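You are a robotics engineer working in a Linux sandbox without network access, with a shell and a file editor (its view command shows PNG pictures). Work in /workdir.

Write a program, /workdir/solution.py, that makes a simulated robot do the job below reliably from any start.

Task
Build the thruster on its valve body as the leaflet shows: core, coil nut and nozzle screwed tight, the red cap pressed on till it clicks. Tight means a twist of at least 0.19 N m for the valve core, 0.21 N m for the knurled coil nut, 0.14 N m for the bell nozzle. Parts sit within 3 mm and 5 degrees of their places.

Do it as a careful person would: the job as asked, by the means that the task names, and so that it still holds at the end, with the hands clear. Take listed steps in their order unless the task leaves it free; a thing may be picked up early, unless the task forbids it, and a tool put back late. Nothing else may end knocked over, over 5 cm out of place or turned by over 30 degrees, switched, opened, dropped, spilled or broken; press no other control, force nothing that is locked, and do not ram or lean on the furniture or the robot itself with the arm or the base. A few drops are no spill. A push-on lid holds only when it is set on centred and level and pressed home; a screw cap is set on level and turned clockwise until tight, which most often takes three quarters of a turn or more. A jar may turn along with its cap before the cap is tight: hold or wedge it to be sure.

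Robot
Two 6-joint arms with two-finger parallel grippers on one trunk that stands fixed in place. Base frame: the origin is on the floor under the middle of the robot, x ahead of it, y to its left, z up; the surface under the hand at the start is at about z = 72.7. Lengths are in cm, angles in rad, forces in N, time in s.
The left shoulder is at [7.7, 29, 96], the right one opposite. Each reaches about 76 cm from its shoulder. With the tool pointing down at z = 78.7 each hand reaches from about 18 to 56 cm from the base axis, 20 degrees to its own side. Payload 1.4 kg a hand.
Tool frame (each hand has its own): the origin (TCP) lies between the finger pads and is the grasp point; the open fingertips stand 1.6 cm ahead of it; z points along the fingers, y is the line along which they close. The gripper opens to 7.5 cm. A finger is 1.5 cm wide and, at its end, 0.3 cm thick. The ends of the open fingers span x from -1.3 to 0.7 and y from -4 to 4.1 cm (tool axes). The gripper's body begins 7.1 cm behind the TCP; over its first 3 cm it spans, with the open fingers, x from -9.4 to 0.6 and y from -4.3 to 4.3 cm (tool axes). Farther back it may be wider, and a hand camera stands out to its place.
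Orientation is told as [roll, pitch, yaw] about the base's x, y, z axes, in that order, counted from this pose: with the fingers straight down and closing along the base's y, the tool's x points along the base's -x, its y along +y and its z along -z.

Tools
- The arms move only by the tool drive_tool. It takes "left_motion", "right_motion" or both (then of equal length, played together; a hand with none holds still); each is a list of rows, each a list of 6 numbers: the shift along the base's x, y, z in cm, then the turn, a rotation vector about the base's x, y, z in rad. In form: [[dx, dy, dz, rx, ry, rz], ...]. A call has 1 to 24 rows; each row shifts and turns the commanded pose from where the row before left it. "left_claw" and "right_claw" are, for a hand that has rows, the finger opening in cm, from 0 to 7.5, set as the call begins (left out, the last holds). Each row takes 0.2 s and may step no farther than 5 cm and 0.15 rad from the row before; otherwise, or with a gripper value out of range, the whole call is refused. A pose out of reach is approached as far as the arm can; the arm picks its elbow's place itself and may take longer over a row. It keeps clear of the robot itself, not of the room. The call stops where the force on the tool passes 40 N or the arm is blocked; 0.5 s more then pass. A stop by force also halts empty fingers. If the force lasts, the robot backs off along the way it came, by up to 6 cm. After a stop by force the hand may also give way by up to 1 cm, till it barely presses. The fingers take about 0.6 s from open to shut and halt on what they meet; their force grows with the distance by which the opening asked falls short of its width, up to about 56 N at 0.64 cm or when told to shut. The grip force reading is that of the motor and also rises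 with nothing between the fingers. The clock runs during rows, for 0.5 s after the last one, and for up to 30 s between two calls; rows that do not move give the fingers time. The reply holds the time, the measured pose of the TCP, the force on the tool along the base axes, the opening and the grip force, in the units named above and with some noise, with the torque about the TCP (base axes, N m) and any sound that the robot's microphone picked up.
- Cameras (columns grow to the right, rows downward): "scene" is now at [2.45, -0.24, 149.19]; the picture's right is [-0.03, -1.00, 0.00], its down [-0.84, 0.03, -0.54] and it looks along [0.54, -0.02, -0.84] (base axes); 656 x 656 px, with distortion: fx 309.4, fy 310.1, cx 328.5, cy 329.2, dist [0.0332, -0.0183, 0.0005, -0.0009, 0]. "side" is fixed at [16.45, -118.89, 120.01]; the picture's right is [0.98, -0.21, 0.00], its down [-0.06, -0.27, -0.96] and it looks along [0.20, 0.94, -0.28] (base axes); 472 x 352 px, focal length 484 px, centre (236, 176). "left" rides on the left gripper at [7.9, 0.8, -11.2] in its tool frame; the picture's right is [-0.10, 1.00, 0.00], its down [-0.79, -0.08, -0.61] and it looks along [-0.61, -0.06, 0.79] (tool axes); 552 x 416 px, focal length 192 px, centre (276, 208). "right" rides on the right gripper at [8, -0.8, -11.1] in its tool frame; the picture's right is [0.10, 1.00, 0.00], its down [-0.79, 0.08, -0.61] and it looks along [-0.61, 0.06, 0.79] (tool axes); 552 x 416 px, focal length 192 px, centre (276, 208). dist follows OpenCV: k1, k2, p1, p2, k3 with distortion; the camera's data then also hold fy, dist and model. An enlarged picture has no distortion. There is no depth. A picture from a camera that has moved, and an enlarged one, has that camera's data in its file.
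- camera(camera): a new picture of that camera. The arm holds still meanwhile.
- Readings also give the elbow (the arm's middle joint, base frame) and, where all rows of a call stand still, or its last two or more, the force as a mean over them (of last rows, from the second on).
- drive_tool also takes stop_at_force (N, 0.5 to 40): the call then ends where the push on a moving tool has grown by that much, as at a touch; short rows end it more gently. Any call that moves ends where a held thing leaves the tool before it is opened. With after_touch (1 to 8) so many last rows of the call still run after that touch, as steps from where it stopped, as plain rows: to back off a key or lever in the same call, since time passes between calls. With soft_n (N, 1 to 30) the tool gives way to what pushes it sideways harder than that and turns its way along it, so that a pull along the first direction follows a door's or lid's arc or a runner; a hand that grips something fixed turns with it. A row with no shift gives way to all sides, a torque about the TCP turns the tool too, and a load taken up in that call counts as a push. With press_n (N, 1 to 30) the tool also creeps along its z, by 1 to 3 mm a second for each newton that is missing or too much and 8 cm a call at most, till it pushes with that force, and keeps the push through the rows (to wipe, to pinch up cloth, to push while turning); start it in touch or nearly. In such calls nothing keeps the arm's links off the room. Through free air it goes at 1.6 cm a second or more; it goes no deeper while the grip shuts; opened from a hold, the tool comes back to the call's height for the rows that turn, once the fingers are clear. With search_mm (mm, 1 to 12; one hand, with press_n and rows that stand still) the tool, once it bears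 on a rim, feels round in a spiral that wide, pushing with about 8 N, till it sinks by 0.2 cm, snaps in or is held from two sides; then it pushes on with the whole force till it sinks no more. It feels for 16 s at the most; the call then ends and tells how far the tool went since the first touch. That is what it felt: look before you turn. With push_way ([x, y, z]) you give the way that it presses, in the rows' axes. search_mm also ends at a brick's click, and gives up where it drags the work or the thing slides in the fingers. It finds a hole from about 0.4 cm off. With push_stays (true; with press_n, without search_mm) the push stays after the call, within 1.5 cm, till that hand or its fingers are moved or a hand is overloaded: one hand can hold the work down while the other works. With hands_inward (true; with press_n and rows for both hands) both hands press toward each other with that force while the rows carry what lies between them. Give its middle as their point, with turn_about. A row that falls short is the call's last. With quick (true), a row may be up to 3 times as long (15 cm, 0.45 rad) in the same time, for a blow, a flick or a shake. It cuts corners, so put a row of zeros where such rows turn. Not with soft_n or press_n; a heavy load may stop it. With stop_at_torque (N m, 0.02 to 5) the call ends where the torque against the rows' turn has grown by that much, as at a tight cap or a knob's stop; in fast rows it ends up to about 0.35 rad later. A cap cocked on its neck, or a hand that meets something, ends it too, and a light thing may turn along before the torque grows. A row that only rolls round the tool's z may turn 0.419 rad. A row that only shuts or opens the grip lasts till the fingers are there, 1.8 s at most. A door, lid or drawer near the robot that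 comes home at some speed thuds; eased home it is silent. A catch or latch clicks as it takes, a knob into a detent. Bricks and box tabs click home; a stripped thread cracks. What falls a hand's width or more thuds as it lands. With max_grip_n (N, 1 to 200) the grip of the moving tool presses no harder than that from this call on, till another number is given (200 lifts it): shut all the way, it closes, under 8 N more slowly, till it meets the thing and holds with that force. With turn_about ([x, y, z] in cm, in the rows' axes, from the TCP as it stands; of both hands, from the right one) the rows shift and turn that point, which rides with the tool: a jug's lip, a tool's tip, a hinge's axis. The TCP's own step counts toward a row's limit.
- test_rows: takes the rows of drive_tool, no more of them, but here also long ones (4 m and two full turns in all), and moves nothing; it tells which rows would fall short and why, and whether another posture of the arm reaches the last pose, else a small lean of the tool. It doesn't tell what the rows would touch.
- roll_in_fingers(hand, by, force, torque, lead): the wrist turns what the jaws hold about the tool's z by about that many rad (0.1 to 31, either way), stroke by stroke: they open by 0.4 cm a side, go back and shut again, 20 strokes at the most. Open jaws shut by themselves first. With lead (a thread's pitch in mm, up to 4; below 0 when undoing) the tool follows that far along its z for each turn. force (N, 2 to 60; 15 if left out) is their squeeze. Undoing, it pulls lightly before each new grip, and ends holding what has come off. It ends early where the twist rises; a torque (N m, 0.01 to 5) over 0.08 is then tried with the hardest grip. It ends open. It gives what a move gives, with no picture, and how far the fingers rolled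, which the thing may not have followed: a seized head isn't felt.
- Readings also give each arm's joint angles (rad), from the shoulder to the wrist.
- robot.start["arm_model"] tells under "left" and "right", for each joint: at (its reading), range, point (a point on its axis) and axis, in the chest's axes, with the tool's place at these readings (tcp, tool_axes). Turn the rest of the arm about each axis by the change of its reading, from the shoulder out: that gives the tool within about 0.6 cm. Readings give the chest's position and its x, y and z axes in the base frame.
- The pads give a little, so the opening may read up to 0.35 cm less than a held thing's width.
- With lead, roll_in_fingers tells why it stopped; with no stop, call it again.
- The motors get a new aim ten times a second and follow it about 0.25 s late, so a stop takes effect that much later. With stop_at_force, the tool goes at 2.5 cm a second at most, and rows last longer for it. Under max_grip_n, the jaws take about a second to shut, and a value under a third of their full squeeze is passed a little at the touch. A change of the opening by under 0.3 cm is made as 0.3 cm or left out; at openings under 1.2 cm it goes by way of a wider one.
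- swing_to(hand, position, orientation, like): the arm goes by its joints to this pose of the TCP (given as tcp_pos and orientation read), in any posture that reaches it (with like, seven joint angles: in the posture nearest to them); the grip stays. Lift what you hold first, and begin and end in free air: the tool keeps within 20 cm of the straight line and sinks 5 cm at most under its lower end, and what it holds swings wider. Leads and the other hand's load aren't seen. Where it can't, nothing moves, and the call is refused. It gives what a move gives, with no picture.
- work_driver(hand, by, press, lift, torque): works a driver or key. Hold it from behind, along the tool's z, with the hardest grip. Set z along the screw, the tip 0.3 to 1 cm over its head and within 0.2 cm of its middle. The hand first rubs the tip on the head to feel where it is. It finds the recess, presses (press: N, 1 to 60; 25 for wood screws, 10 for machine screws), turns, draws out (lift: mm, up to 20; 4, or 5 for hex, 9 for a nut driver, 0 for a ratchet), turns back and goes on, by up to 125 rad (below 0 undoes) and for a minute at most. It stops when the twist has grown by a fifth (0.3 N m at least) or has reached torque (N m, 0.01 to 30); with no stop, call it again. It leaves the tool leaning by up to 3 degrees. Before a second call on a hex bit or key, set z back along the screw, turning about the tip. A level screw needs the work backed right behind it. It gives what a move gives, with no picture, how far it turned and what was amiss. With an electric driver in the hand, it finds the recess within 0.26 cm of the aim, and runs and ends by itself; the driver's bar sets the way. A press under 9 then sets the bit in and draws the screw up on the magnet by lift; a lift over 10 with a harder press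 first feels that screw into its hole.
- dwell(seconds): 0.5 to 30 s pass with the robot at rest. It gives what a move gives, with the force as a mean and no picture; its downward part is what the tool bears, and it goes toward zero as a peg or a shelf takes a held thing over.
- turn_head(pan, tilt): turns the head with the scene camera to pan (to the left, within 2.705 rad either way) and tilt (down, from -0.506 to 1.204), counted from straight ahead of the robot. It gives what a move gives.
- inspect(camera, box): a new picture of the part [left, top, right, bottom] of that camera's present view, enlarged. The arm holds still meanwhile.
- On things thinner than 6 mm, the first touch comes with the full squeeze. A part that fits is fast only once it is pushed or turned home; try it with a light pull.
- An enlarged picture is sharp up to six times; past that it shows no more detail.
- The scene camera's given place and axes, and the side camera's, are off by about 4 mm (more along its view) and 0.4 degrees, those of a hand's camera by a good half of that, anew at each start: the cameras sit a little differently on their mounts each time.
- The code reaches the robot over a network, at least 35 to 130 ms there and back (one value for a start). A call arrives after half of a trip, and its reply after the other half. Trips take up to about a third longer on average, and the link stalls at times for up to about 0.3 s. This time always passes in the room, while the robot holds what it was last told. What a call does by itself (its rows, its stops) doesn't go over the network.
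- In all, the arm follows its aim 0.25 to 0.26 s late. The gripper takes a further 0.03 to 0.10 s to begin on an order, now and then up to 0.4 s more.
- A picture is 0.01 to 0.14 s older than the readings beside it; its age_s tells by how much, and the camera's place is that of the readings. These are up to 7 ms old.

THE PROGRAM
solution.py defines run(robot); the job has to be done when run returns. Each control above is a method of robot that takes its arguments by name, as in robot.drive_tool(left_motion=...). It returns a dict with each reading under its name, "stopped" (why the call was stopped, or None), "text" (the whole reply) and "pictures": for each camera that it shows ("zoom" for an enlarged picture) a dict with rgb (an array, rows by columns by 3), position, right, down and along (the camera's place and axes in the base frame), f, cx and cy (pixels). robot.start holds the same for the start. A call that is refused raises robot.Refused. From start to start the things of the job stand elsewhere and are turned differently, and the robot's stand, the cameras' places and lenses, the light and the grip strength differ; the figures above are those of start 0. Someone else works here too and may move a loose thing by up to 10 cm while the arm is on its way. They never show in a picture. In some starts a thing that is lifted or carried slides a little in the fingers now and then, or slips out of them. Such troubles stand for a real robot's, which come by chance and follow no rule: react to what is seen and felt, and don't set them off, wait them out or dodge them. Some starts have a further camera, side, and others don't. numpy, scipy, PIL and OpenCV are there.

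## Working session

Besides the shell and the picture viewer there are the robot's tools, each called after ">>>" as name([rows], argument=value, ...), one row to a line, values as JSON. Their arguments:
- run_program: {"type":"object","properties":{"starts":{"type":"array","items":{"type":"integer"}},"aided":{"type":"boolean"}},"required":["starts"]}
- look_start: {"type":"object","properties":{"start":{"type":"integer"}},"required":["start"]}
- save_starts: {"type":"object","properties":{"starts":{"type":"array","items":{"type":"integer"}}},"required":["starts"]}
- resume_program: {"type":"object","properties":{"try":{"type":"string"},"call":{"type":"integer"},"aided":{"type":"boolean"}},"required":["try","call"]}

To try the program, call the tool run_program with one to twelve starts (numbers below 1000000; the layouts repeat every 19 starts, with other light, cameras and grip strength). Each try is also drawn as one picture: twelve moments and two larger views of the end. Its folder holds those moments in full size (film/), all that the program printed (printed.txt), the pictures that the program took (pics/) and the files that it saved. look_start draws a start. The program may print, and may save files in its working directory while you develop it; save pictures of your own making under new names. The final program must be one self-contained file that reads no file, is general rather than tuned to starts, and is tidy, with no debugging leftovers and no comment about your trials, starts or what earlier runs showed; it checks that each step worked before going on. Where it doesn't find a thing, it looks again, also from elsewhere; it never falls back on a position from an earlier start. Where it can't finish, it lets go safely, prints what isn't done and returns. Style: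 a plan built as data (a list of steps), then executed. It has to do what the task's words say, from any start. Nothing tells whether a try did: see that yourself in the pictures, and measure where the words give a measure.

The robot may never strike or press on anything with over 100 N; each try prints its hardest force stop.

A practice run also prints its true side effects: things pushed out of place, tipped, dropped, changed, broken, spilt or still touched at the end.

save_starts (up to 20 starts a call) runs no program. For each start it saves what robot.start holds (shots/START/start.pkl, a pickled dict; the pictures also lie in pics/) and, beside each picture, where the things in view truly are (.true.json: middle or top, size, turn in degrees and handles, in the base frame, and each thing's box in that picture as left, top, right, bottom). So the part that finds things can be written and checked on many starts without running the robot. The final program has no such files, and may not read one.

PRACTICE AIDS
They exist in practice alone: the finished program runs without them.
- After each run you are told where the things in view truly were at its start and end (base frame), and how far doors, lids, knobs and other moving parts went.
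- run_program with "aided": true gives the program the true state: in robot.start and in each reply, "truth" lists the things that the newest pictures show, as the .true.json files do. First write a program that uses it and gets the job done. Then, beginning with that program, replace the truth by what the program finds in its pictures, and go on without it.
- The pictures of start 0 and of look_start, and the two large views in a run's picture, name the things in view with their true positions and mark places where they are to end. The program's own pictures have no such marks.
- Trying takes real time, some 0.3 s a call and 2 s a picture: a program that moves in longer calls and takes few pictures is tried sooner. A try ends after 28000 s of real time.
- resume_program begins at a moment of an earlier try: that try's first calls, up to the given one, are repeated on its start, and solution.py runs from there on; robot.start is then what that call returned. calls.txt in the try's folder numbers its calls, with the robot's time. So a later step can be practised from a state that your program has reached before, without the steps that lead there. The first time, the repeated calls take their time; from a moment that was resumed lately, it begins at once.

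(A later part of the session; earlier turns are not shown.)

```bash
cd /workdir; cat src/p6_work.py
```

```text
# ------------------------------------------------------------------ the work

BODY_VIEWS = ((0.0, 0.15), (-0.6, 0.55), (0.6, 0.6), (0.0, 0.8), (-0.3, 0.4), (0.3, 0.4), (0.0, 0.5))
TABLE_VIEWS = (((36, 26), -0.4, ((40, -15), (72, 25))), ((28, 28), 0.6, ((20, 25), (65, 62))))
NO_PUSH = np.zeros(6)
AIMS_OFF = (0.0, 0.0, 0.25, -0.25)
WRIGGLES = (0.2, 0.35, 0.5)
PRESSES = (6, 9, 12, 14, 16, 18, 20, 22, 24)
RUN_UP, SHORT_TURN = 3 * DEG, 35 * DEG
ARM_DRAG = 0.14


def pushing_down(force):
    return np.r_[-force * Z, 0, 0, 0]


def clockwise(start, tool):
    """How far the tool has turned clockwise from a start pose."""
    return (heading(start[:3, 1]) - heading(tool[:3, 1]) + 1) % (2 * np.pi) - 1


@dataclass
class Stroke:
    """A way to turn a part on the stack: the hand's lean, its first azimuth and how far it sweeps from there."""
    cost: float
    arm: Arm
    lean: float
    first: float
    sweep: float

    @property
    def midway(self):
        return attitude(self.first - self.sweep / 2, self.lean)


class Worker:
    """Moves the parts with the two arms, one at a time.

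    held is the part's pose in the tool's frame while it is carried, and source the pose that it was taken from.
    stack is the valve body's pose as the working hand last saw it, and height is where the part is on it.
    """

    def __init__(self, robot):
        self.bench = Bench(robot)
        self.arms = [Arm(robot, side) for side in ("left", "right")]
        self.part = self.held = self.source = self.stack = self.height = None

    # -------------------------------------------------------------- getting about

    def travel(self, target, speed=4.0):
        arm = self.arm
        balls = hand_balls(max(arm.gap, arm.claw))
        if self.held is not None:
            balls = np.vstack([balls, self.part.balls(self.held)])
        arm.follow(arm.paced(Space(self.bench, arm).route(target, balls), speed))
        if arm.stopped:
            raise Trouble("the arm was stopped on its way: " + str(arm.stopped))
        if stride(arm.tool, target)[0] > 1.0:
            note('off after travel', twist(arm.tool, target))
            arm.go_straight(target)

    @staticmethod
    def parking(arm):
        return pose(attitude(0.9 * arm.sign, 0.2), (22, 50 * arm.sign, 100))

    def park(self):
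        if np.linalg.norm(self.arm.tool[:3, 3] - self.parking(self.arm)[:3, 3]) > 4:
            self.travel(self.parking(self.arm), 4.6)

    def get_ready(self):
        """Clears the head's view, finds everything on the bench and lets each hand get its bearings."""
        for arm in self.arms:
            arm.follow(arm.paced(np.linspace(arm.joints, arm.joints_for(self.parking(arm)), 20), 4.6))
            arm.see_fingers()
        self.bench.find_fixtures()
        self.bench.survey()
        for self.arm in self.arms:
            self.calibrate()
            self.park()
        self.arms = [arm for arm in self.arms if len(arm.sightings) > 1]
        if not self.arms:
            raise Trouble("the hands' cameras do not make out the valve body")

    def body_views(self):
        """Yields tool poses from which the hand's camera has the valve body in view."""
        arm, bench = self.arm, self.bench
        middle = apply(bench.body, 2 * Z)
        sights = arm.lens[:3, 3] + np.outer(range(21, 37, 3), unit(arm.lens[:3, 2] + (0.12, 0, 0.1)))
        for aside, lean in BODY_VIEWS:
            axes = attitude(heading(middle - arm.base) + aside * arm.sign, lean)
            views = np.array([pose(axes, np.maximum(middle - axes @ sight, (-99, -99, TABLE + BOSS_TOP + 5)))
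                              for sight in sights])
            costs = Space(bench, arm).cost(views, OPEN, (0,)) + 0.3 * np.arange(len(views))
            if np.isfinite(costs.min()):
                yield views[costs.argmin()]

    def calibrate(self):
        """Looks at the valve body from several sides to learn where the hand truly is."""
        arm, bench = self.arm, self.bench
        middle = apply(bench.body, 2 * Z)
        for view in self.body_views():
            if len(arm.sightings) == 4:
                return
            self.travel(view)
            arm.see_fingers()
            guesses = [turned(bench.body, arm.camera[:3, :3] @ np.array(turn) * 4 * DEG, middle)
                       for turn in itertools.product((-1, 0, 1), (-1, 0, 1), (-2, -1, 0, 1, 2))]
            picture = arm.look(middle, 8.5 if arm.sightings else 11)
            leeway = Leeway(arm.camera[:3, 2], 3.5, 1.5, 4 * DEG, 4 * DEG)
            match = picture.locate(BODY, guesses, leeway, arm.hides, tries=6)
            match = max((picture.refine(BODY, Match(where, 0.0), leeway, arm.hides) for where in (match.pose, bench.body)),
                        key=lambda m: m.quality)
            note('calib', arm.side, match.quality, twist(bench.body, match.pose) / (1, 1, 1, DEG, DEG, DEG), show=(picture, bench.stack, match.pose))
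            if match.quality > 0.5:
                arm.learn(bench.body, inverse(arm.camera) @ match.pose)

    # -------------------------------------------------------------- fetching

    def find(self):
        """Looks for the part with the head and, failing that, with each hand."""
        bench = self.bench
        self.park()
        bench.survey()
        note('survey', [bench.scores[p].quality for p in PARTS if p not in bench.mounted])
        for arm, (place, azimuth, area) in itertools.product(self.arms, TABLE_VIEWS):
            if self.part in bench.loose:
                return
            self.arm, mirror = arm, np.array([1, arm.sign, 1])
            self.travel(pose(attitude(azimuth * arm.sign, 0.0), np.r_[place, 98] * mirror))
            bench.search([MatView(arm.look(corners(*area) * mirror, 0))], {})
            self.park()
        if self.part not in bench.loose:
            raise Trouble("the %s is not to be seen" % self.part.name)

    def fetch(self):
        """Ends with the part in a hand that can mount it."""
        for _ in range(4):
            self.find()
            grasp = choose_grasp(self.bench, self.arms, self.part)
            note('grasp', self.part.name, grasp.arm.side, grasp.cost, 'via' if grasp.lay is not None else '')
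            self.arm = grasp.arm
            self.pick_up(grasp.axes)
            if grasp.lay is None:
                return
            self.lay_down(grasp.lay)
        raise Trouble("there is no good hold on the " + self.part.name)

    def pick_up(self, axes):
        arm, part = self.arm, self.part
        surveyed = self.bench.loose[part]
        arm.claw = part.opening
        self.travel(shifted(hand_at(part.middle(surveyed), axes), HOVER * Z))
        picture = arm.look(apply(surveyed, part.shape.hull()), 2.5)
        turns = range(-10, 11, 5) if abs(surveyed[2, 2]) < 0.9 else [0]
        match = picture.locate(part.shape, [turned(surveyed, turn * DEG * Z, part.middle(surveyed)) for turn in turns],
                               Leeway(Z, 1.5, 0.3, 1.5 * DEG, 5 * DEG), arm.hides)
        match = picture.refine(part.shape, match, Leeway(Z, 0, 0, 1 * DEG, 1 * DEG), arm.hides)
        note('hover', match.quality, match.pose[:3, 3] - surveyed[:3, 3], show=(picture, part.shape, match.pose))
        if match.quality < 0.38:
            raise Trouble("the %s is no longer where it was" % part.name)
        if len(turns) > 1:
            axes = rot((heading(match.pose[:3, 2]) - heading(surveyed[:3, 2])) * Z) @ axes
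        self.source = self.bench.loose.pop(part)
        self.take(match.pose, axes, 3.5)

    def come_down(self, target):
        """Brings the open fingers down on either side of the part."""
        arm = self.arm
        above, near = (shifted(target, height * Z) for height in (arm.tool[2, 3] - target[2, 3] - 1.0, 1.0))
        arm.follow(arm.paced(np.vstack([arm.line(arm.tool, above), arm.line(above, near)]), 1.5))
        arm.go_straight(target, 1.0)
        note('down', twist(target, arm.tool)[:3], mute=True)
        if arm.tool[2, 3] > target[2, 3] + 0.8:
            raise Trouble("the fingers do not get round the " + self.part.name)
        arm.settle(target, GRASP_POINT, (0.1, 0.1, 0.1), 2)
        note('at part', twist(arm.tool, target)[:3], mute=True)

    def take(self, where, axes, lift):
        """Comes down on the part, grips it and lifts it."""
        arm, part = self.arm, self.part
        self.come_down(hand_at(part.middle(where), axes))
        arm.grip(0.0, part.squeeze)
        self.held = inverse(arm.tool) @ where
        self.held[1, 3] -= part.middle(self.held)[1]
        self.check_gap()
        arm.load = part.weight
        arm.go_straight(shifted(arm.tool, lift * Z))
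        self.check_hold()

    def check_gap(self):
        if self.arm.gap < self.part.width - 0.7:
            self.held, self.arm.load = None, 0.0
            raise Trouble("the %s is not in the hand" % self.part.name)

    def check_hold(self):
        """Measures how the part sits in the fingers: as before, unless the picture clearly shows that it slid."""
        arm, part = self.arm, self.part
        self.check_gap()
        where, across = arm.tool @ self.held, arm.tool[:3, 1]
        picture = arm.look(apply(where, part.shape.hull()), 0.9)
        same = picture.locate(part.shape, [where], Leeway(across, 0.08, 0.1, 1.0 * DEG, 0.7 * DEG), arm.hides)
        tipped = [turned(where, turn * DEG * across, part.middle(where)) for turn in range(-24, 25, 4)]
        slid = picture.locate(part.shape, tipped, Leeway(across, 1.0, 0.1, 1.0 * DEG, 4 * DEG), arm.hides)
        match = slid if slid.quality > same.quality + 0.05 else same
        match = picture.refine(part.shape, match, Leeway(Z, 0, 0, 0.7 * DEG, 0.7 * DEG), arm.hides)
        note('hold', arm.gap, [same.quality, slid.quality, match.quality], part.middle(inverse(arm.tool) @ match.pose), np.linalg.norm(turn_onto(self.held[:3, 2], (inverse(arm.tool) @ match.pose)[:3, 2])) / DEG, show=(picture, part.shape, match.pose))
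        if match.quality < 0.3:
            raise Trouble("the %s sits badly in the hand" % part.name)
        self.held = inverse(arm.tool) @ match.pose

    def tool_for(self, where, azimuth):
        """The tool's pose that puts the held part at a pose, turned about its own axis by an azimuth."""
        return where @ pose(rot((azimuth + np.pi / 2 - heading(self.held[1])) * Z)) @ inverse(self.held)

    def lay_down(self, where):
        arm, part = self.arm, self.part
        azimuths = AZIMUTHS if abs(where[2, 2]) > 0.9 else (0, 180)
        poses = np.array([self.tool_for(where, azimuth * DEG) for azimuth in azimuths])
        costs = np.minimum(Space(self.bench, arm).cost(poses, part.opening), 1e3)
        target = poses[np.argmin(costs + 0.1 * np.array([stride(arm.tool, there)[1] for there in poses]))]
        self.travel(shifted(target, 3.5 * Z))
        arm.go_straight(shifted(target, Z), 1.5)
        arm.go_straight(shifted(target, -0.1 * Z), 1.0, push=NO_PUSH)
        self.let_go(HOVER)
        self.bench.loose[part] = where

    def let_go(self, lift):
        arm = self.arm
        if arm.gap > 0.8:
            arm.grip(self.part.opening)
        self.held, arm.load = None, 0.0
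        arm.go_straight(shifted(arm.tool, lift * Z))

    # -------------------------------------------------------------- setting a part on the stack

    def workable(self, poses, lifts=(0,)):
        return Space(self.bench, self.arm).cost(np.array(poses), self.part.opening, lifts, at_stack=True)

    def see_stack(self, where):
        """Finds the stack in a new picture, in which the part is at about this pose and hides some of it."""
        arm, bench, back = self.arm, self.bench, inverse(where)
        top = bench.top if self.held is not None else max(bench.top, self.part.seat + self.part.height)
        picture = arm.look(apply(self.stack, [2.5 * Z, (top - 2) * Z]), 4.5)
        sight = unit(apply(self.stack, bench.top / 2 * Z) - arm.camera[:3, 3])
        match = picture.locate(bench.stack, [self.stack], Leeway(sight, 0.7, 0.25, 0.4 * DEG, 0.4 * DEG),
                               lambda points: arm.hides(points) | self.part.shape.contains(apply(back, points)))
        note('stack', match.quality, twist(self.stack, match.pose) / (1, 1, 1, DEG, DEG, DEG), show=(picture, bench.stack, match.pose), mute=self.held is None)
        if match.quality > 0.4:
            self.stack = match.pose
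        return picture

    def see_mounted(self):
        """Finds the part on the stack, clear of the fingers, and tells whether it is there."""
        part, bench = self.part, self.bench
        picture, stack = self.see_stack(self.stack @ pose(place=self.height * Z)), bench.stack
        back = inverse(self.stack)
        guesses = [self.stack @ pose(place=height * Z) for height in np.arange(part.seat, bench.top + 0.2, 0.2)]
        match = picture.locate(part.shape, guesses, Leeway(self.stack[:3, 2], 0.08, 0.15, 1.5 * DEG, 1.0),
                               lambda points: self.arm.hides(points) | stack.contains(apply(back, points)))
        note('mounted', match.quality, (back @ match.pose)[:3, 3] - part.seat * Z, show=(picture, part.shape, match.pose), mute=self.arm.tool[2, 3] < TABLE + part.seat + part.hold + 3)
        if match.quality > 0.4:
            self.height = (back @ match.pose)[2, 3]
        return match.quality > 0.4

    def foot(self):
        """Where the held part's foot is, counted from the valve body."""
        return apply(inverse(self.stack) @ self.arm.tool, self.held[:3, 3])

    def foot_to(self, point):
        """The tool's pose that shifts the held part's foot to a point, counted from the valve body."""
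        tool = self.arm.tool_at(self.arm.goal)
        return shifted(tool, apply(self.stack, point) - apply(tool, self.held[:3, 3]))

    def look_down_stack(self):
        self.check_hold()
        self.see_stack(self.arm.tool @ self.held)

    def set_on(self):
        """Brings the held part over the stack and lets it down as far as it goes by itself."""
        arm, part, bench = self.arm, self.part, self.bench
        entry, self.stack = bench.top + 0.4, bench.body
        costs = self.workable([self.tool_for(shifted(bench.body, part.seat * Z), azimuth * DEG) for azimuth in AZIMUTHS],
                              (0, entry + 2 - part.seat))
        if part.thread:
            costs = np.mean([np.roll(np.minimum(costs, 40), steps) for steps in range(9)], axis=0) + costs
        if np.isinf(costs.min()):
            raise Trouble("the %s cannot be mounted as it is held" % part.name)
        azimuth = AZIMUTHS[costs.argmin()] * DEG
        note('offer', azimuth / DEG, costs.min())
        self.travel(self.tool_for(shifted(bench.body, (entry + 2) * Z), azimuth))
        self.height = entry
        for off in AIMS_OFF:
            self.look_down_stack()
            aside = off * np.array([np.cos(azimuth), np.sin(azimuth), 0])
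            aside = aside + DEV.get('miss', lambda a: 0)(azimuth)  # dev
            for height in entry + np.array([1.4, 0.9, 0.45, 0.0]):
                target = self.tool_for(self.stack @ pose(place=aside + height * Z), azimuth)
                arm.nudge(target, self.held[:3, 3], (0.05, 0.05, 0.12))
            arm.settle(target, self.held[:3, 3], (0.06, 0.06, 0.2), 2)
            note('settled', rot(-azimuth * Z) @ self.foot())
            if self.lower(aside):
                note('seated', rot(-azimuth * Z) @ self.foot() - (part.seat + part.thread) * Z, truth=(self, part))
                return
            arm.go_straight(shifted(arm.tool, (entry + 2 - self.foot()[2]) * Z))
        raise Trouble("the %s does not go onto its place" % part.name)

    def lower(self, aside):
        """Lets the part down by short steps, wriggling it where it catches. Tells whether it got to the end."""
        arm, end = self.arm, self.part.seat + self.part.thread
        level, wriggles = self.foot()[2], iter(WRIGGLES)
        while True:
            level = max(level - 0.6, end - 0.25)
            path = arm.line(arm.tool_at(arm.goal), self.foot_to(aside + level * Z))
            arm.follow(arm.paced(path, 0.5), pushing_down(0.5))
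            self.check_gap()
            note('lower', level, self.foot(), arm.reply[arm.side + '_ft_force'], mute=True)
            if level < end and self.foot()[2] < end + 0.3:
                self.look_down_stack()
                if self.foot()[2] < end + 0.3:
                    self.height = end
                    return True
            if self.foot()[2] > level + 0.3:
                radius, level = next(wriggles, None), self.foot()[2]
                if radius is None:
                    return False
                self.wriggle(aside + (level - 0.3) * Z, radius)
                note('wriggle', radius, level, self.foot(), truth=(self, self.part))
                if self.foot()[2] < level - 0.25:
                    aside, wriggles = self.foot() * (1, 1, 0), iter(WRIGGLES)
                level = min(level, self.foot()[2])

    def wriggle(self, centre, radius):
        """Rubs the part round a point with a light push, so that it finds its way in."""
        angles = np.linspace(0, 4 * np.pi, 21)[1:]
        radii = radius * np.minimum(np.minimum(angles, angles[-1] - angles) / 2, 1)
        poses = [self.foot_to(centre + r * np.array([np.cos(a), np.sin(a), 0])) for r, a in zip(radii, angles)]
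        self.arm.follow(self.arm.joints_for(poses), pushing_down(2.0))

    # -------------------------------------------------------------- fastening

    def best_stroke(self, arm):
        """How an arm can best turn the part clockwise."""
        poses = hand_at(apply(self.stack, (self.part.seat + self.part.hold) * Z), ATTITUDES)
        costs = np.minimum(Space(self.bench, arm).cost(poses, self.part.opening, (0,), at_stack=True), 1e3)
        costs += np.where((LEANS >= 35) & (LEANS <= 60), ((LEANS - 40) / 20) ** 2, 1e3)[:, None]
        strokes = []
        for steps in range(4, 15):
            worst = np.max([np.roll(costs, step, 1) for step in range(steps + 1)], axis=0)
            row, column = np.unravel_index(worst.argmin(), worst.shape)
            strokes.append(Stroke(worst.min() + 80 / steps, arm, LEANS[row] * DEG, AZIMUTHS[column] * DEG, 10 * steps * DEG))
        return min(strokes, key=lambda stroke: stroke.cost)

    def change_hands(self):
        """Leaves the part on the stack to the other arm if that one reaches it much better."""
        stroke = min(map(self.best_stroke, self.arms), key=lambda stroke: stroke.cost - 1.0 * (stroke.arm is self.arm))
        note('strokes', stroke.arm.side, stroke.cost, stroke.lean / DEG, stroke.first / DEG, stroke.sweep / DEG)
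        if stroke.arm is not self.arm:
            self.leave_stack()
            self.park()
            self.arm, self.stack = stroke.arm, self.bench.body
            if not self.hover_over_stack(stroke.midway):
                raise Trouble("the %s is not seen on the stack" % self.part.name)
            self.come_down(self.grasp_on_stack(stroke.midway))
        return stroke

    def grasp_on_stack(self, axes):
        return hand_at(apply(self.stack, (self.height + self.part.hold) * Z), axes)

    def turn(self, start, angle, force):
        """Turns the hand clockwise about the stack's axis, on to an angle past a start pose."""
        arm = self.arm
        angles = np.linspace(clockwise(start, arm.tool_at(arm.goal)), angle, 30)
        path = arm.joints_for([turned(start, -share * Z, self.stack[:3, 3]) for share in angles])
        arm.follow(arm.paced(path, 4.2), pushing_down(force))
        self.check_gap()
        if arm.stopped:
            raise Trouble("the arm was stopped while turning: " + str(arm.stopped))

    def swing_back(self, start):
        """Swings the open fingers round the part to a start pose. They come in the same way each time,
        so that the joints' friction is the same too."""
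        arm, axis = self.arm, self.stack[:3, 3]
        behind = clockwise(start, arm.tool)
        here, far = turned(arm.tool, behind * Z, axis), max(behind, 20 * DEG)
        midway = (far - behind) / (2 * far - behind)
        marks = ((behind, 0.0), (far, midway), (-RUN_UP, 1.0), (0.0, 1.0))
        legs = [[turned(between(here, start, share), -angle * Z, axis) for angle, share in np.linspace(a, b, 20)]
                for a, b in zip(marks, marks[1:]) if a != b]
        arm.follow(np.vstack([arm.paced(arm.joints_for(leg), 4.2) for leg in legs]))

    def regrip(self, axes, squeeze):
        """Opens the fingers, swings them back round the mounted part and takes hold of it again."""
        arm, part = self.arm, self.part
        arm.grip(part.opening)
        self.held = None
        for allowed in (0.18, 0.22, 0.26, 0.3):
            self.swing_back(self.grasp_on_stack(axes))
            self.see_mounted()
            if self.height > part.seat + part.thread + 0.35:
                raise Trouble("the %s is not down on its place" % part.name)
            start = self.grasp_on_stack(axes)
            off = apply(arm.tool, GRASP_POINT) - apply(start, GRASP_POINT)
            note('back', off, mute=True)
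            if np.abs(off * (0.6, 0.6, 1)).max() < allowed:
                arm.grip(0.0, squeeze)
                if abs(arm.gap - part.width + 0.15) > 0.45:
                    break
                return start
        raise Trouble("the fingers do not close round the " + part.name)

    def stroke(self, start, sweep, torque):
        """Turns the part on by a sweep, near its seat a short way at a time. Tells whether it bore the torque."""
        near = self.height < self.part.seat + 0.2
        for angle in np.linspace(0, sweep, 2 + near * int(sweep / SHORT_TURN - 0.5))[1:]:
            self.turn(start, angle, 1.0)
            note('stroke', self.height - self.part.seat, self.arm.gap, angle / DEG, self.arm.torque, truth=(self, self.part), mute=self.arm.torque < 0.2)
            if self.arm.torque > torque + ARM_DRAG:
                return True
        return False

    def screw(self, torque):
        """Turns the part onto its thread, and on in strokes until it has borne the torque from two grips."""
        arm, part = self.arm, self.part
        if self.held is not None:
            start = arm.tool_at(arm.goal)
            costs = self.workable([turned(start, -angle * DEG * Z, self.stack[:3, 3]) for angle in range(0, 121, 5)])
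            self.turn(start, max(np.argmax(np.r_[costs, np.inf] > 6) - 1, 3) * 5 * DEG, 3.0)
        stroke = self.change_hands()
        sweep, proofs = stroke.sweep - 2 * RUN_UP, 0
        for _ in range(int(8 * np.pi * (part.thread + 0.3) / 0.6 / sweep) + 6):
            start = self.regrip(attitude(stroke.first - RUN_UP, stroke.lean), HARDEST)
            proofs = proofs + 1 if self.stroke(start, sweep, torque) else 0
            if proofs == 2:
                return
        raise Trouble("the %s does not come tight" % part.name)

    def press(self):
        """Pushes the part down harder and harder until it clicks."""
        if self.held is None:
            self.regrip(self.change_hands().midway, self.part.squeeze)
        arm, part = self.arm, self.part
        self.held, start = None, arm.tool
        for force in PRESSES:
            arm.follow([arm.goal] * 3, pushing_down(force))
            note('press', force, twist(start, arm.tool)[:3], arm.reply[arm.side + '_ft_force'], arm.heard)
            clicked = "snap" in arm.heard or "click" in arm.heard
            if clicked or arm.stopped or arm.tool[2, 3] < start[2, 3] - 1.2:
                break
        arm.follow([arm.joints] * 3, NO_PUSH)
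        if not clicked:
            raise Trouble("the %s has not clicked" % part.name)

    # -------------------------------------------------------------- whole steps

    def leave_stack(self):
        """Opens the fingers and lifts them over the top of the stack."""
        top = max(self.bench.top, self.height + self.part.height)
        self.let_go(max(TABLE + top + 2.5 - apply(self.arm.tool, GRASP_POINT)[2], 0.5))

    def hover_over_stack(self, axes):
        """Brings the open hand over the stack and tells whether the part is on it."""
        self.arm.claw = self.part.opening
        self.travel(hand_at(apply(self.stack, (self.bench.top + self.part.height + 2) * Z), axes))
        return self.see_mounted()

    def go_on_from_stack(self):
        """After trouble at the stack: finds the part there and takes it again if it is not down on its place."""
        part, axes = self.part, self.best_stroke(self.arm).midway
        if not self.hover_over_stack(axes):
            self.height = None
        elif self.height > part.seat + max(part.thread + 0.3, 0.22):
            self.take(self.stack @ pose(place=self.height * Z), axes, self.bench.top + 2.4 - self.height)
            self.set_on()
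        else:
            self.come_down(self.grasp_on_stack(axes))

    def attempt(self, step):
        if self.height is not None:
            self.go_on_from_stack()
        if self.height is None:
            self.fetch()
            self.set_on()
        if step.fasten:
            step.fasten(self)
        self.leave_stack()
        if not self.see_mounted() or abs(self.height - self.part.seat) > 0.22:
            raise Trouble("the %s is not seen on its place" % self.part.name)

    def free_hand(self):
        """Leaves the hand empty and in free air. A part that it still carries goes back to the table."""
        arm = self.arm
        if self.held is not None and arm.gap > 0.8:
            if self.height is not None:
                arm.go_straight(shifted(arm.tool, max(self.bench.top + 2 - self.foot()[2], 0.5) * Z))
            self.height = None
            self.lay_down(self.source)
        elif self.height is not None:
            self.leave_stack()
        else:
            self.let_go(max(TABLE + 7 - arm.tool[2, 3], 0.5))

    def carry_out(self, step):
        """Tries a step until it is seen to be done."""
        self.part, self.height = step.part, None
        for _ in range(ATTEMPTS):
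            try:
                self.attempt(step)
            except Trouble as trouble:
                print("Trouble:", trouble)
                self.free_hand()
            else:
                self.bench.mounted[step.part] = step.part.seat
                return
        raise Trouble("no attempt has worked")

    def withdraw(self):
        """Takes the working hand away, empty."""
        if self.held is not None:
            self.let_go(HOVER)
        if self.bench.left_edge is not None:
            self.park()
```

```bash
cd /workdir; cat src/p1_geometry.py src/p3_arm.py
```

```text
"""Builds the cold gas thruster on its valve body, step by step as the leaflet shows.

Lengths are in cm, angles in rad. A pose is a 4 x 4 matrix. A part's own frame has its
origin in the middle of its foot and z along its axis, pointing up once it is mounted.
"""
import itertools
from contextlib import suppress
from dataclasses import dataclass, replace
from functools import partial
from typing import Callable

import cv2
import numpy as np
from scipy.linalg import block_diag
from scipy.optimize import least_squares
from scipy.spatial.transform import Rotation

DEG = np.pi / 180
X, Y, Z = np.eye(3)


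class Trouble(Exception):
    """A step did not work out."""


# ------------------------------------------------------------------ geometry

def rot(vector):
    return cv2.Rodrigues(np.asarray(vector, float))[0]


def rotvec(matrix):
    return Rotation.from_matrix(matrix).as_rotvec()


def unit(vector):
    return vector / np.linalg.norm(vector, axis=-1, keepdims=True)


def pose(axes=np.eye(3), place=(0, 0, 0)):
    result = np.eye(4)
    result[:3, :3], result[:3, 3] = axes, place
    return result


def inverse(a):
    return pose(a[:3, :3].T, -a[:3, :3].T @ a[:3, 3])


def apply(a, points):
    return np.asarray(points, float) @ a[:3, :3].T + a[:3, 3]


def shifted(a, by):
    return pose(a[:3, :3], a[:3, 3] + by)


def turned(a, vector, about):
    turn = rot(vector)
    return pose(turn @ a[:3, :3], about + turn @ (a[:3, 3] - about))


def between(a, b, share):
    turn = rotvec(b[:3, :3] @ a[:3, :3].T)
    return pose(rot(share * turn) @ a[:3, :3], a[:3, 3] + share * (b[:3, 3] - a[:3, 3]))


def turn_onto(a, b):
    """The shortest rotation vector that takes direction a to direction b."""
    axis = np.cross(a, b)
    size = np.linalg.norm(axis)
    return axis / max(size, 1e-12) * np.arctan2(size, a @ b)


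def heading(vector):
    return np.arctan2(vector[1], vector[0])


# ------------------------------------------------------------------ kinematics

FINGERS_DOWN = np.diag([-1.0, 1.0, -1.0])
SHOULDER_OUT, UPPER_ARM, FOREARM, FOREARM_KINK, WRIST_LINK = 2.0, 26.4, 25.224, 0.2402, 7.4
WRIST_TO_TCP = np.array([4.4, 0.0, 16.63])
JOINT_LOW = np.array([-2.5, -1.536, 0.6, -1.536, -1.536, -2.059])
JOINT_HIGH = np.array([2.5, 2.059, 3.054, 1.536, 1.536, 2.059])


def attitude(azimuth, lean):
    """Tool axes with the fingers closing level and leaning from straight down to an azimuth."""
    return rot(azimuth * Z) @ rot(-lean * Y) @ FINGERS_DOWN


def forward(joints):
    """The tool's pose, counted from the arm's first axis at the shoulder's height."""
    swing, shoulder, elbow, pitch, sway, roll = joints
    fore, hand = shoulder + elbow - FOREARM_KINK, shoulder + elbow + pitch - np.pi
    out = SHOULDER_OUT + UPPER_ARM * np.sin(shoulder) + FOREARM * np.sin(fore) - WRIST_LINK * np.sin(hand)
    up = UPPER_ARM * np.cos(shoulder) + FOREARM * np.cos(fore) - WRIST_LINK * np.cos(hand)
    axes = rot(swing * Z) @ rot(hand * Y) @ rot(sway * X) @ rot(roll * Z) @ FINGERS_DOWN
    return pose(axes, np.array([out * np.cos(swing), out * np.sin(swing), up]) + axes @ WRIST_TO_TCP)


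def backward(poses):
    """Joint angles for one pose or an array of poses; too far away, the elbow is straight."""
    axes = poses[..., :3, :3]
    wrist = poses[..., :3, 3] - axes @ WRIST_TO_TCP
    swing = np.arctan2(wrist[..., 1], wrist[..., 0])
    cos, sin = np.cos(swing)[..., None], np.sin(swing)[..., None]
    m = axes @ FINGERS_DOWN
    radial, sideways = cos * m[..., 0, :] + sin * m[..., 1, :], cos * m[..., 1, :] - sin * m[..., 0, :]
    hand = np.arctan2(radial[..., 2], m[..., 2, 2])
    sway = -np.arcsin(np.clip(sideways[..., 2], -1, 1))
    roll = np.arctan2(sideways[..., 0], sideways[..., 1])
    out = np.hypot(wrist[..., 0], wrist[..., 1]) + WRIST_LINK * np.sin(hand) - SHOULDER_OUT
    up = wrist[..., 2] + WRIST_LINK * np.cos(hand)
    bend = np.arccos(np.clip((out ** 2 + up ** 2 - UPPER_ARM ** 2 - FOREARM ** 2) / (2 * UPPER_ARM * FOREARM), -1, 1))
    shoulder = np.arctan2(out, up) - np.arctan2(FOREARM * np.sin(bend), UPPER_ARM + FOREARM * np.cos(bend))
    elbow = bend + FOREARM_KINK
    return np.stack([swing, shoulder, elbow, hand + np.pi - shoulder - elbow, sway, roll], -1)


def twist(a, b):
    """Shift and turn that take pose a to pose b."""
    return np.r_[b[:3, 3] - a[:3, 3], rotvec(b[:3, :3] @ a[:3, :3].T)]


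def jacobian(joints):
    here = forward(joints)
    return np.array([twist(here, forward(joints + step)) for step in 1e-4 * np.eye(6)]).T / 1e-4


# ------------------------------------------------------------------ arms

GEAR_PLAY = np.array([3.1, 1.8, 0.3, 2.0, 3.2, 3.2]) * 1e-3
FRICTION_LAG = np.array([10.0, 29.0, 18.0, 28.0, 25.0, 19.0]) * 1e-3
LAG_NOISE = np.array([1.8, 2.5, 3.0, 3.0, 2.5, 2.2]) * 1e-3
STIFFNESS = np.array([80.0, 80.0, 80.0, 10.0, 10.0, 10.0]) * 100
ERROR_SIZES = np.r_[np.array([1.2, 1.0, 1.2, 3.0, 3.0, 3.0]) * DEG, [0.7] * 3, [0.3 * DEG] * 3]
LAG_PER_BURDEN, SAG_PER_BURDEN = 1.5e-3, 0.7e-3
ROW_LIMIT = np.array([4.8, 0.145])
GRASP_POINT = np.array([0.2, 0.0, 1.3])
OPEN, HARDEST = 7.5, 200


def finger_thickness(z):
    return np.clip(0.78 - 0.3 * z, 0.3, 2.3)


def burden(joints):
    """How much more of the arm's own weight than at a middling reach bears on each joint, in N m."""
    _, shoulder, elbow = joints[:3]
    return np.eye(6)[1] * (8.9 * np.sin(shoulder) + 5.4 * np.sin(shoulder + elbow - FOREARM_KINK) - 9.5)


def stride(a, b):
    step = twist(a, b)
    return np.array([np.linalg.norm(step[:3]), np.linalg.norm(step[3:])])


class Arm:
    """One arm. It makes up for the friction and the play of its joints, and for the errors of its
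    readings, which it learns from pictures of the valve body."""

    def __init__(self, robot, side):
        self.robot, self.side, self.sign = robot, side, 1 if side == "left" else -1
        self.base = np.array([6.0, 30.0 * self.sign, 96.0])
        self.errors, self.sightings = np.zeros(12), []
        self.command = self.read_pose(robot.start)
        self.eye = Camera(robot, side)
        self.lens, self.lens_quality = inverse(self.command) @ self.eye.whole.pose, 0.45
        self.links = backward(shifted(self.command, -self.base))
        self.goal, self.way, self.lag = self.links, np.zeros(6), FRICTION_LAG.copy()
        self.doubt = np.array([np.diag([0.012, 0.2 * lag]) ** 2 for lag in FRICTION_LAG])
        self.claw, self.gap, self.load, self.torque = OPEN, OPEN, 0.0, 0.0
        self.stopped = self.heard = None

    def read_pose(self, reply):
        axes = Rotation.from_euler("xyz", reply[self.side + "_orientation"]).as_matrix() @ FINGERS_DOWN
        return pose(axes, reply[self.side + "_tcp_pos"])

    @property
    def joints(self):
        return self.links + self.errors[:6]

    @property
    def tool(self):
        return self.tool_at(self.joints)

    @property
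    def camera(self):
        return self.camera_at(self.links, self.errors)

    @property
    def aim(self):
        return backward(shifted(self.command, -self.base)) + self.errors[:6]

    def tool_at(self, joints):
        return shifted(forward(joints), self.base + self.errors[6:9])

    def joints_for(self, poses):
        poses = np.array(poses)
        poses[..., :3, 3] -= self.base + self.errors[6:9]
        return backward(poses)

    def room(self, joints):
        """How far the joints are from their nearest limit."""
        read = joints - self.errors[:6]
        return np.minimum(read - JOINT_LOW, JOINT_HIGH - read).min(-1)

    def camera_at(self, links, errors):
        tool = shifted(forward(links + errors[:6]), self.base + errors[6:9])
        return tool @ turned(self.lens, errors[9:], GRASP_POINT)

    def see_fingers(self):
        """Finds out where the camera truly sits on the hand, from where it sees the open fingers."""
        tool, outline = self.tool, finger_outline(self.gap)
        picture = self.look(apply(tool, outline.lines), 1.0)
        sight = unit(apply(tool, GRASP_POINT) - picture.pose[:3, 3])
        match = picture.locate(outline, [shifted(tool, depth * sight) for depth in np.linspace(-1.2, 1.2, 9)],
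                               Leeway(sight, 0.6, 0.5, 0.1 * DEG, 0.3 * DEG), tries=5)
        note('fingers', self.side, match.quality, tool[:3, :3].T @ twist(tool, match.pose)[:3], show=(picture, outline, match.pose))
        if match.quality > self.lens_quality:
            self.lens = turned(inverse(match.pose) @ picture.pose, -self.errors[9:], GRASP_POINT)
            self.lens_quality = match.quality

    def learn(self, place, seen):
        """Takes in that a thing at a known place was seen at this pose in the camera's frame."""
        def misfit(scaled):
            rows = [scaled]
            for links, known, there in self.sightings:
                off = twist(there, inverse(self.camera_at(links, scaled * ERROR_SIZES)) @ known)
                rows.append(off / (0.08, 0.08, 0.12, 0.3 * DEG, 0.3 * DEG, 0.3 * DEG))
            return np.concatenate(rows)

        self.sightings.append((self.links, place, seen))
        self.errors = least_squares(misfit, self.errors / ERROR_SIZES, loss="soft_l1", f_scale=3.0).x * ERROR_SIZES

    def look(self, points, rim):
        """An enlarged picture of these points and of rim cm round them."""
        return self.eye.picture(points, rim, self.camera)

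    # -------------------------------------------------------------- motion

    def drive(self, aims, **options):
        """Sends the aims for the joints, one or more rows for each, and reads where the arm has got to."""
        rows, last = [], self.command
        for aim in np.clip(np.array(aims) - self.errors[:6], JOINT_LOW + 0.005, JOINT_HIGH - 0.005):
            target = shifted(forward(aim), self.base)
            count = int((stride(last, target) / ROW_LIMIT).max()) + 1
            rows += [twist(last, target) / count] * count
            last = target
        for first in range(0, len(rows), 24):
            chunk = rows[first:first + 24]
            reply = self.robot.drive_tool(**{self.side + "_motion": [row.tolist() for row in chunk],
                                             self.side + "_claw": self.claw}, **options)
            for row in chunk:
                self.command = pose(rot(row[3:]) @ self.command[:3, :3], self.command[:3, 3] + row[:3])
            self.take(reply)
            if self.stopped:
                self.command = self.read_pose(reply)
                self.doubt[:, 0, 0] += 0.02 ** 2
                break

    def take(self, reply):
        read = backward(shifted(self.read_pose(reply), -self.base))
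        self.links = np.clip(self.links, read - GEAR_PLAY, read + GEAR_PLAY)
        self.gap, self.torque = reply[self.side + "_finger_gap"], reply[self.side + "_torque"][2]
        self.stopped, self.heard = reply["stopped"], str(reply.get("heard"))
        self.reply = reply  # dev

    def bend(self, joints, push=None):
        """How far the soft joints give under the arm's weight, the hand's load and a push."""
        wrench = np.r_[self.load * Z, 0, 0, 0] + (0 if push is None else push)
        return (jacobian(joints).T @ wrench / STIFFNESS if wrench.any() else 0) - SAG_PER_BURDEN * burden(joints)

    def lag_at(self, joints):
        return self.lag + LAG_PER_BURDEN * burden(joints)

    def follow(self, path, push=None, **options):
        """Goes through a path of joint angles. The aim leads each joint by its friction lag. In touch
        with something, it also leads by what it takes to push with a force and a torque (N, N cm)."""
        free, start = push is None, self.joints
        here = start if free else self.goal
        way = np.clip((self.aim - start - self.bend(start)) / self.lag_at(start), -0.6, 0.6) if free else self.way
        aims, run = [], np.zeros(6)
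        for joints in path:
            moves = np.abs(joints - here) > 0.0015
            way = np.where(moves, np.sign(joints - here), way)
            run = np.where(run * way > 0, run, 0) + moves * (joints - here)
            here = np.where(moves, joints, here)
            aims.append(joints + way * self.lag_at(joints) + self.bend(joints, push))
        self.drive(aims, **options)
        self.goal, self.way = (self.joints, 0 * way) if self.stopped else (path[-1], way)
        self.doubt += np.diag([0.008, 0.003]) ** 2 * np.minimum(np.abs(self.joints - start).max() + 0.02, 1.0)
        if free and not self.stopped:
            self.note_lag(run)

    def note_lag(self, run):
        """After a free move: corrects the lag and the belief about the command, for each joint that ran."""
        aim, unbent = self.aim, self.joints + self.bend(self.joints)
        for index in np.flatnonzero(np.abs(run) > 0.003):
            way = np.sign(run[index])
            slope, noise = np.array([1.0, way]), LAG_NOISE[index] * (1.0 if abs(run[index]) > 0.012 else 1.3)
            surprise = aim[index] - unbent[index] - way * self.lag_at(self.joints)[index]
            self.doubt[index, 0, 0] += 2 * max(abs(surprise) - 2 * noise, 0.0) ** 2
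            gain = self.doubt[index] @ slope / (slope @ self.doubt[index] @ slope + noise ** 2)
            self.doubt[index] -= np.outer(gain, slope @ self.doubt[index])
            aim[index] -= gain[0] * surprise
            self.lag[index] += gain[1] * surprise
        self.lag = np.clip(self.lag, 0.5 * FRICTION_LAG, 1.7 * FRICTION_LAG)
        slack = self.lag_at(self.joints) + 4 * LAG_NOISE
        aim = np.clip(aim, unbent - slack, unbent + slack)
        self.command = shifted(forward(aim - self.errors[:6]), self.base)

    @staticmethod
    def paced(path, speed):
        """Times a finely divided path: up to speed cm a row, with a soft start and a slow end."""
        poses = [forward(joints) for joints in path]
        steps = [max((stride(a, b) * (1, 30)).max(), 25 * np.abs(change).max())
                 for a, b, change in zip(poses, poses[1:], np.diff(path, axis=0))]
        along = np.r_[0, np.cumsum(steps)]
        marks = [0.0]
        while marks[-1] < along[-1]:
            left = along[-1] - marks[-1]
            marks.append(marks[-1] + min(speed, 1.2 + marks[-1], 0.25 + 0.45 * left))
        marks = np.array(marks[1:] or [0.0]) * along[-1] / max(marks[-1], 1e-9)
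        return np.array([np.interp(marks, along, column) for column in np.transpose(path)]).T

    def line(self, start, end):
        count = int((stride(start, end) / (0.7, 0.03)).max()) + 1
        return self.joints_for([between(start, end, index / count) for index in range(count + 1)])

    def go_straight(self, target, speed=2.0, **options):
        self.follow(self.paced(self.line(self.tool, target), speed), **options)

    def nudge(self, target, point, within):
        """Takes a point of the tool a small step to its place. A joint that starts to move jumps a little,
        most so when it turns back, so only those joints are used whose step is worth that."""
        weight = 1 / np.r_[within, 1.0 * DEG, 1.0 * DEG, 8 * DEG]
        at = pose(place=point)
        here = self.tool @ at
        off = weight * twist(here, target @ at)
        slopes = weight[:, None] * np.array([twist(here, self.tool_at(self.joints + step) @ at)
                                             for step in 1e-4 * np.eye(6)]).T / 1e-4
        best, least = None, 0.9 * off @ off - 0.5
        for used in itertools.product((False, True), repeat=6):
            part = slopes * used
            step = np.linalg.solve(part.T @ part + 400 * np.eye(6), part.T @ off)
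            scatter = LAG_NOISE * np.where(step * self.way > 0, 1.0, 1.5)
            cost = np.sum((part @ step - off) ** 2) + np.sum((part * scatter) ** 2)
            if cost < least:
                best, least = step, cost
        if best is not None:
            self.follow([self.joints + best] * 2)
        return best is not None

    def settle(self, target, point, within=(0.05, 0.05, 0.15), tries=4):
        for _ in range(tries):
            if not self.nudge(target, point, within):
                return

    def grip(self, opening, force=HARDEST):
        aim = self.aim - self.bend(self.joints)
        self.claw, self.load = opening, 0.0
        self.drive([aim], max_grip_n=force)

    def hides(self, points):
        """Which of the points lie within the hand."""
        x, y, z = np.moveaxis(apply(inverse(self.tool), points), -1, 0)
        depth = np.abs(y) - self.gap / 2
        finger = (z < 1.7) & (x > z - 2.4) & (depth > 0.02) & (depth < finger_thickness(z) + 0.1)
        return (x < 0.7) & (finger | ((z < -5.6) & (x > -9.5) & (np.abs(y) < 4.5)))
```

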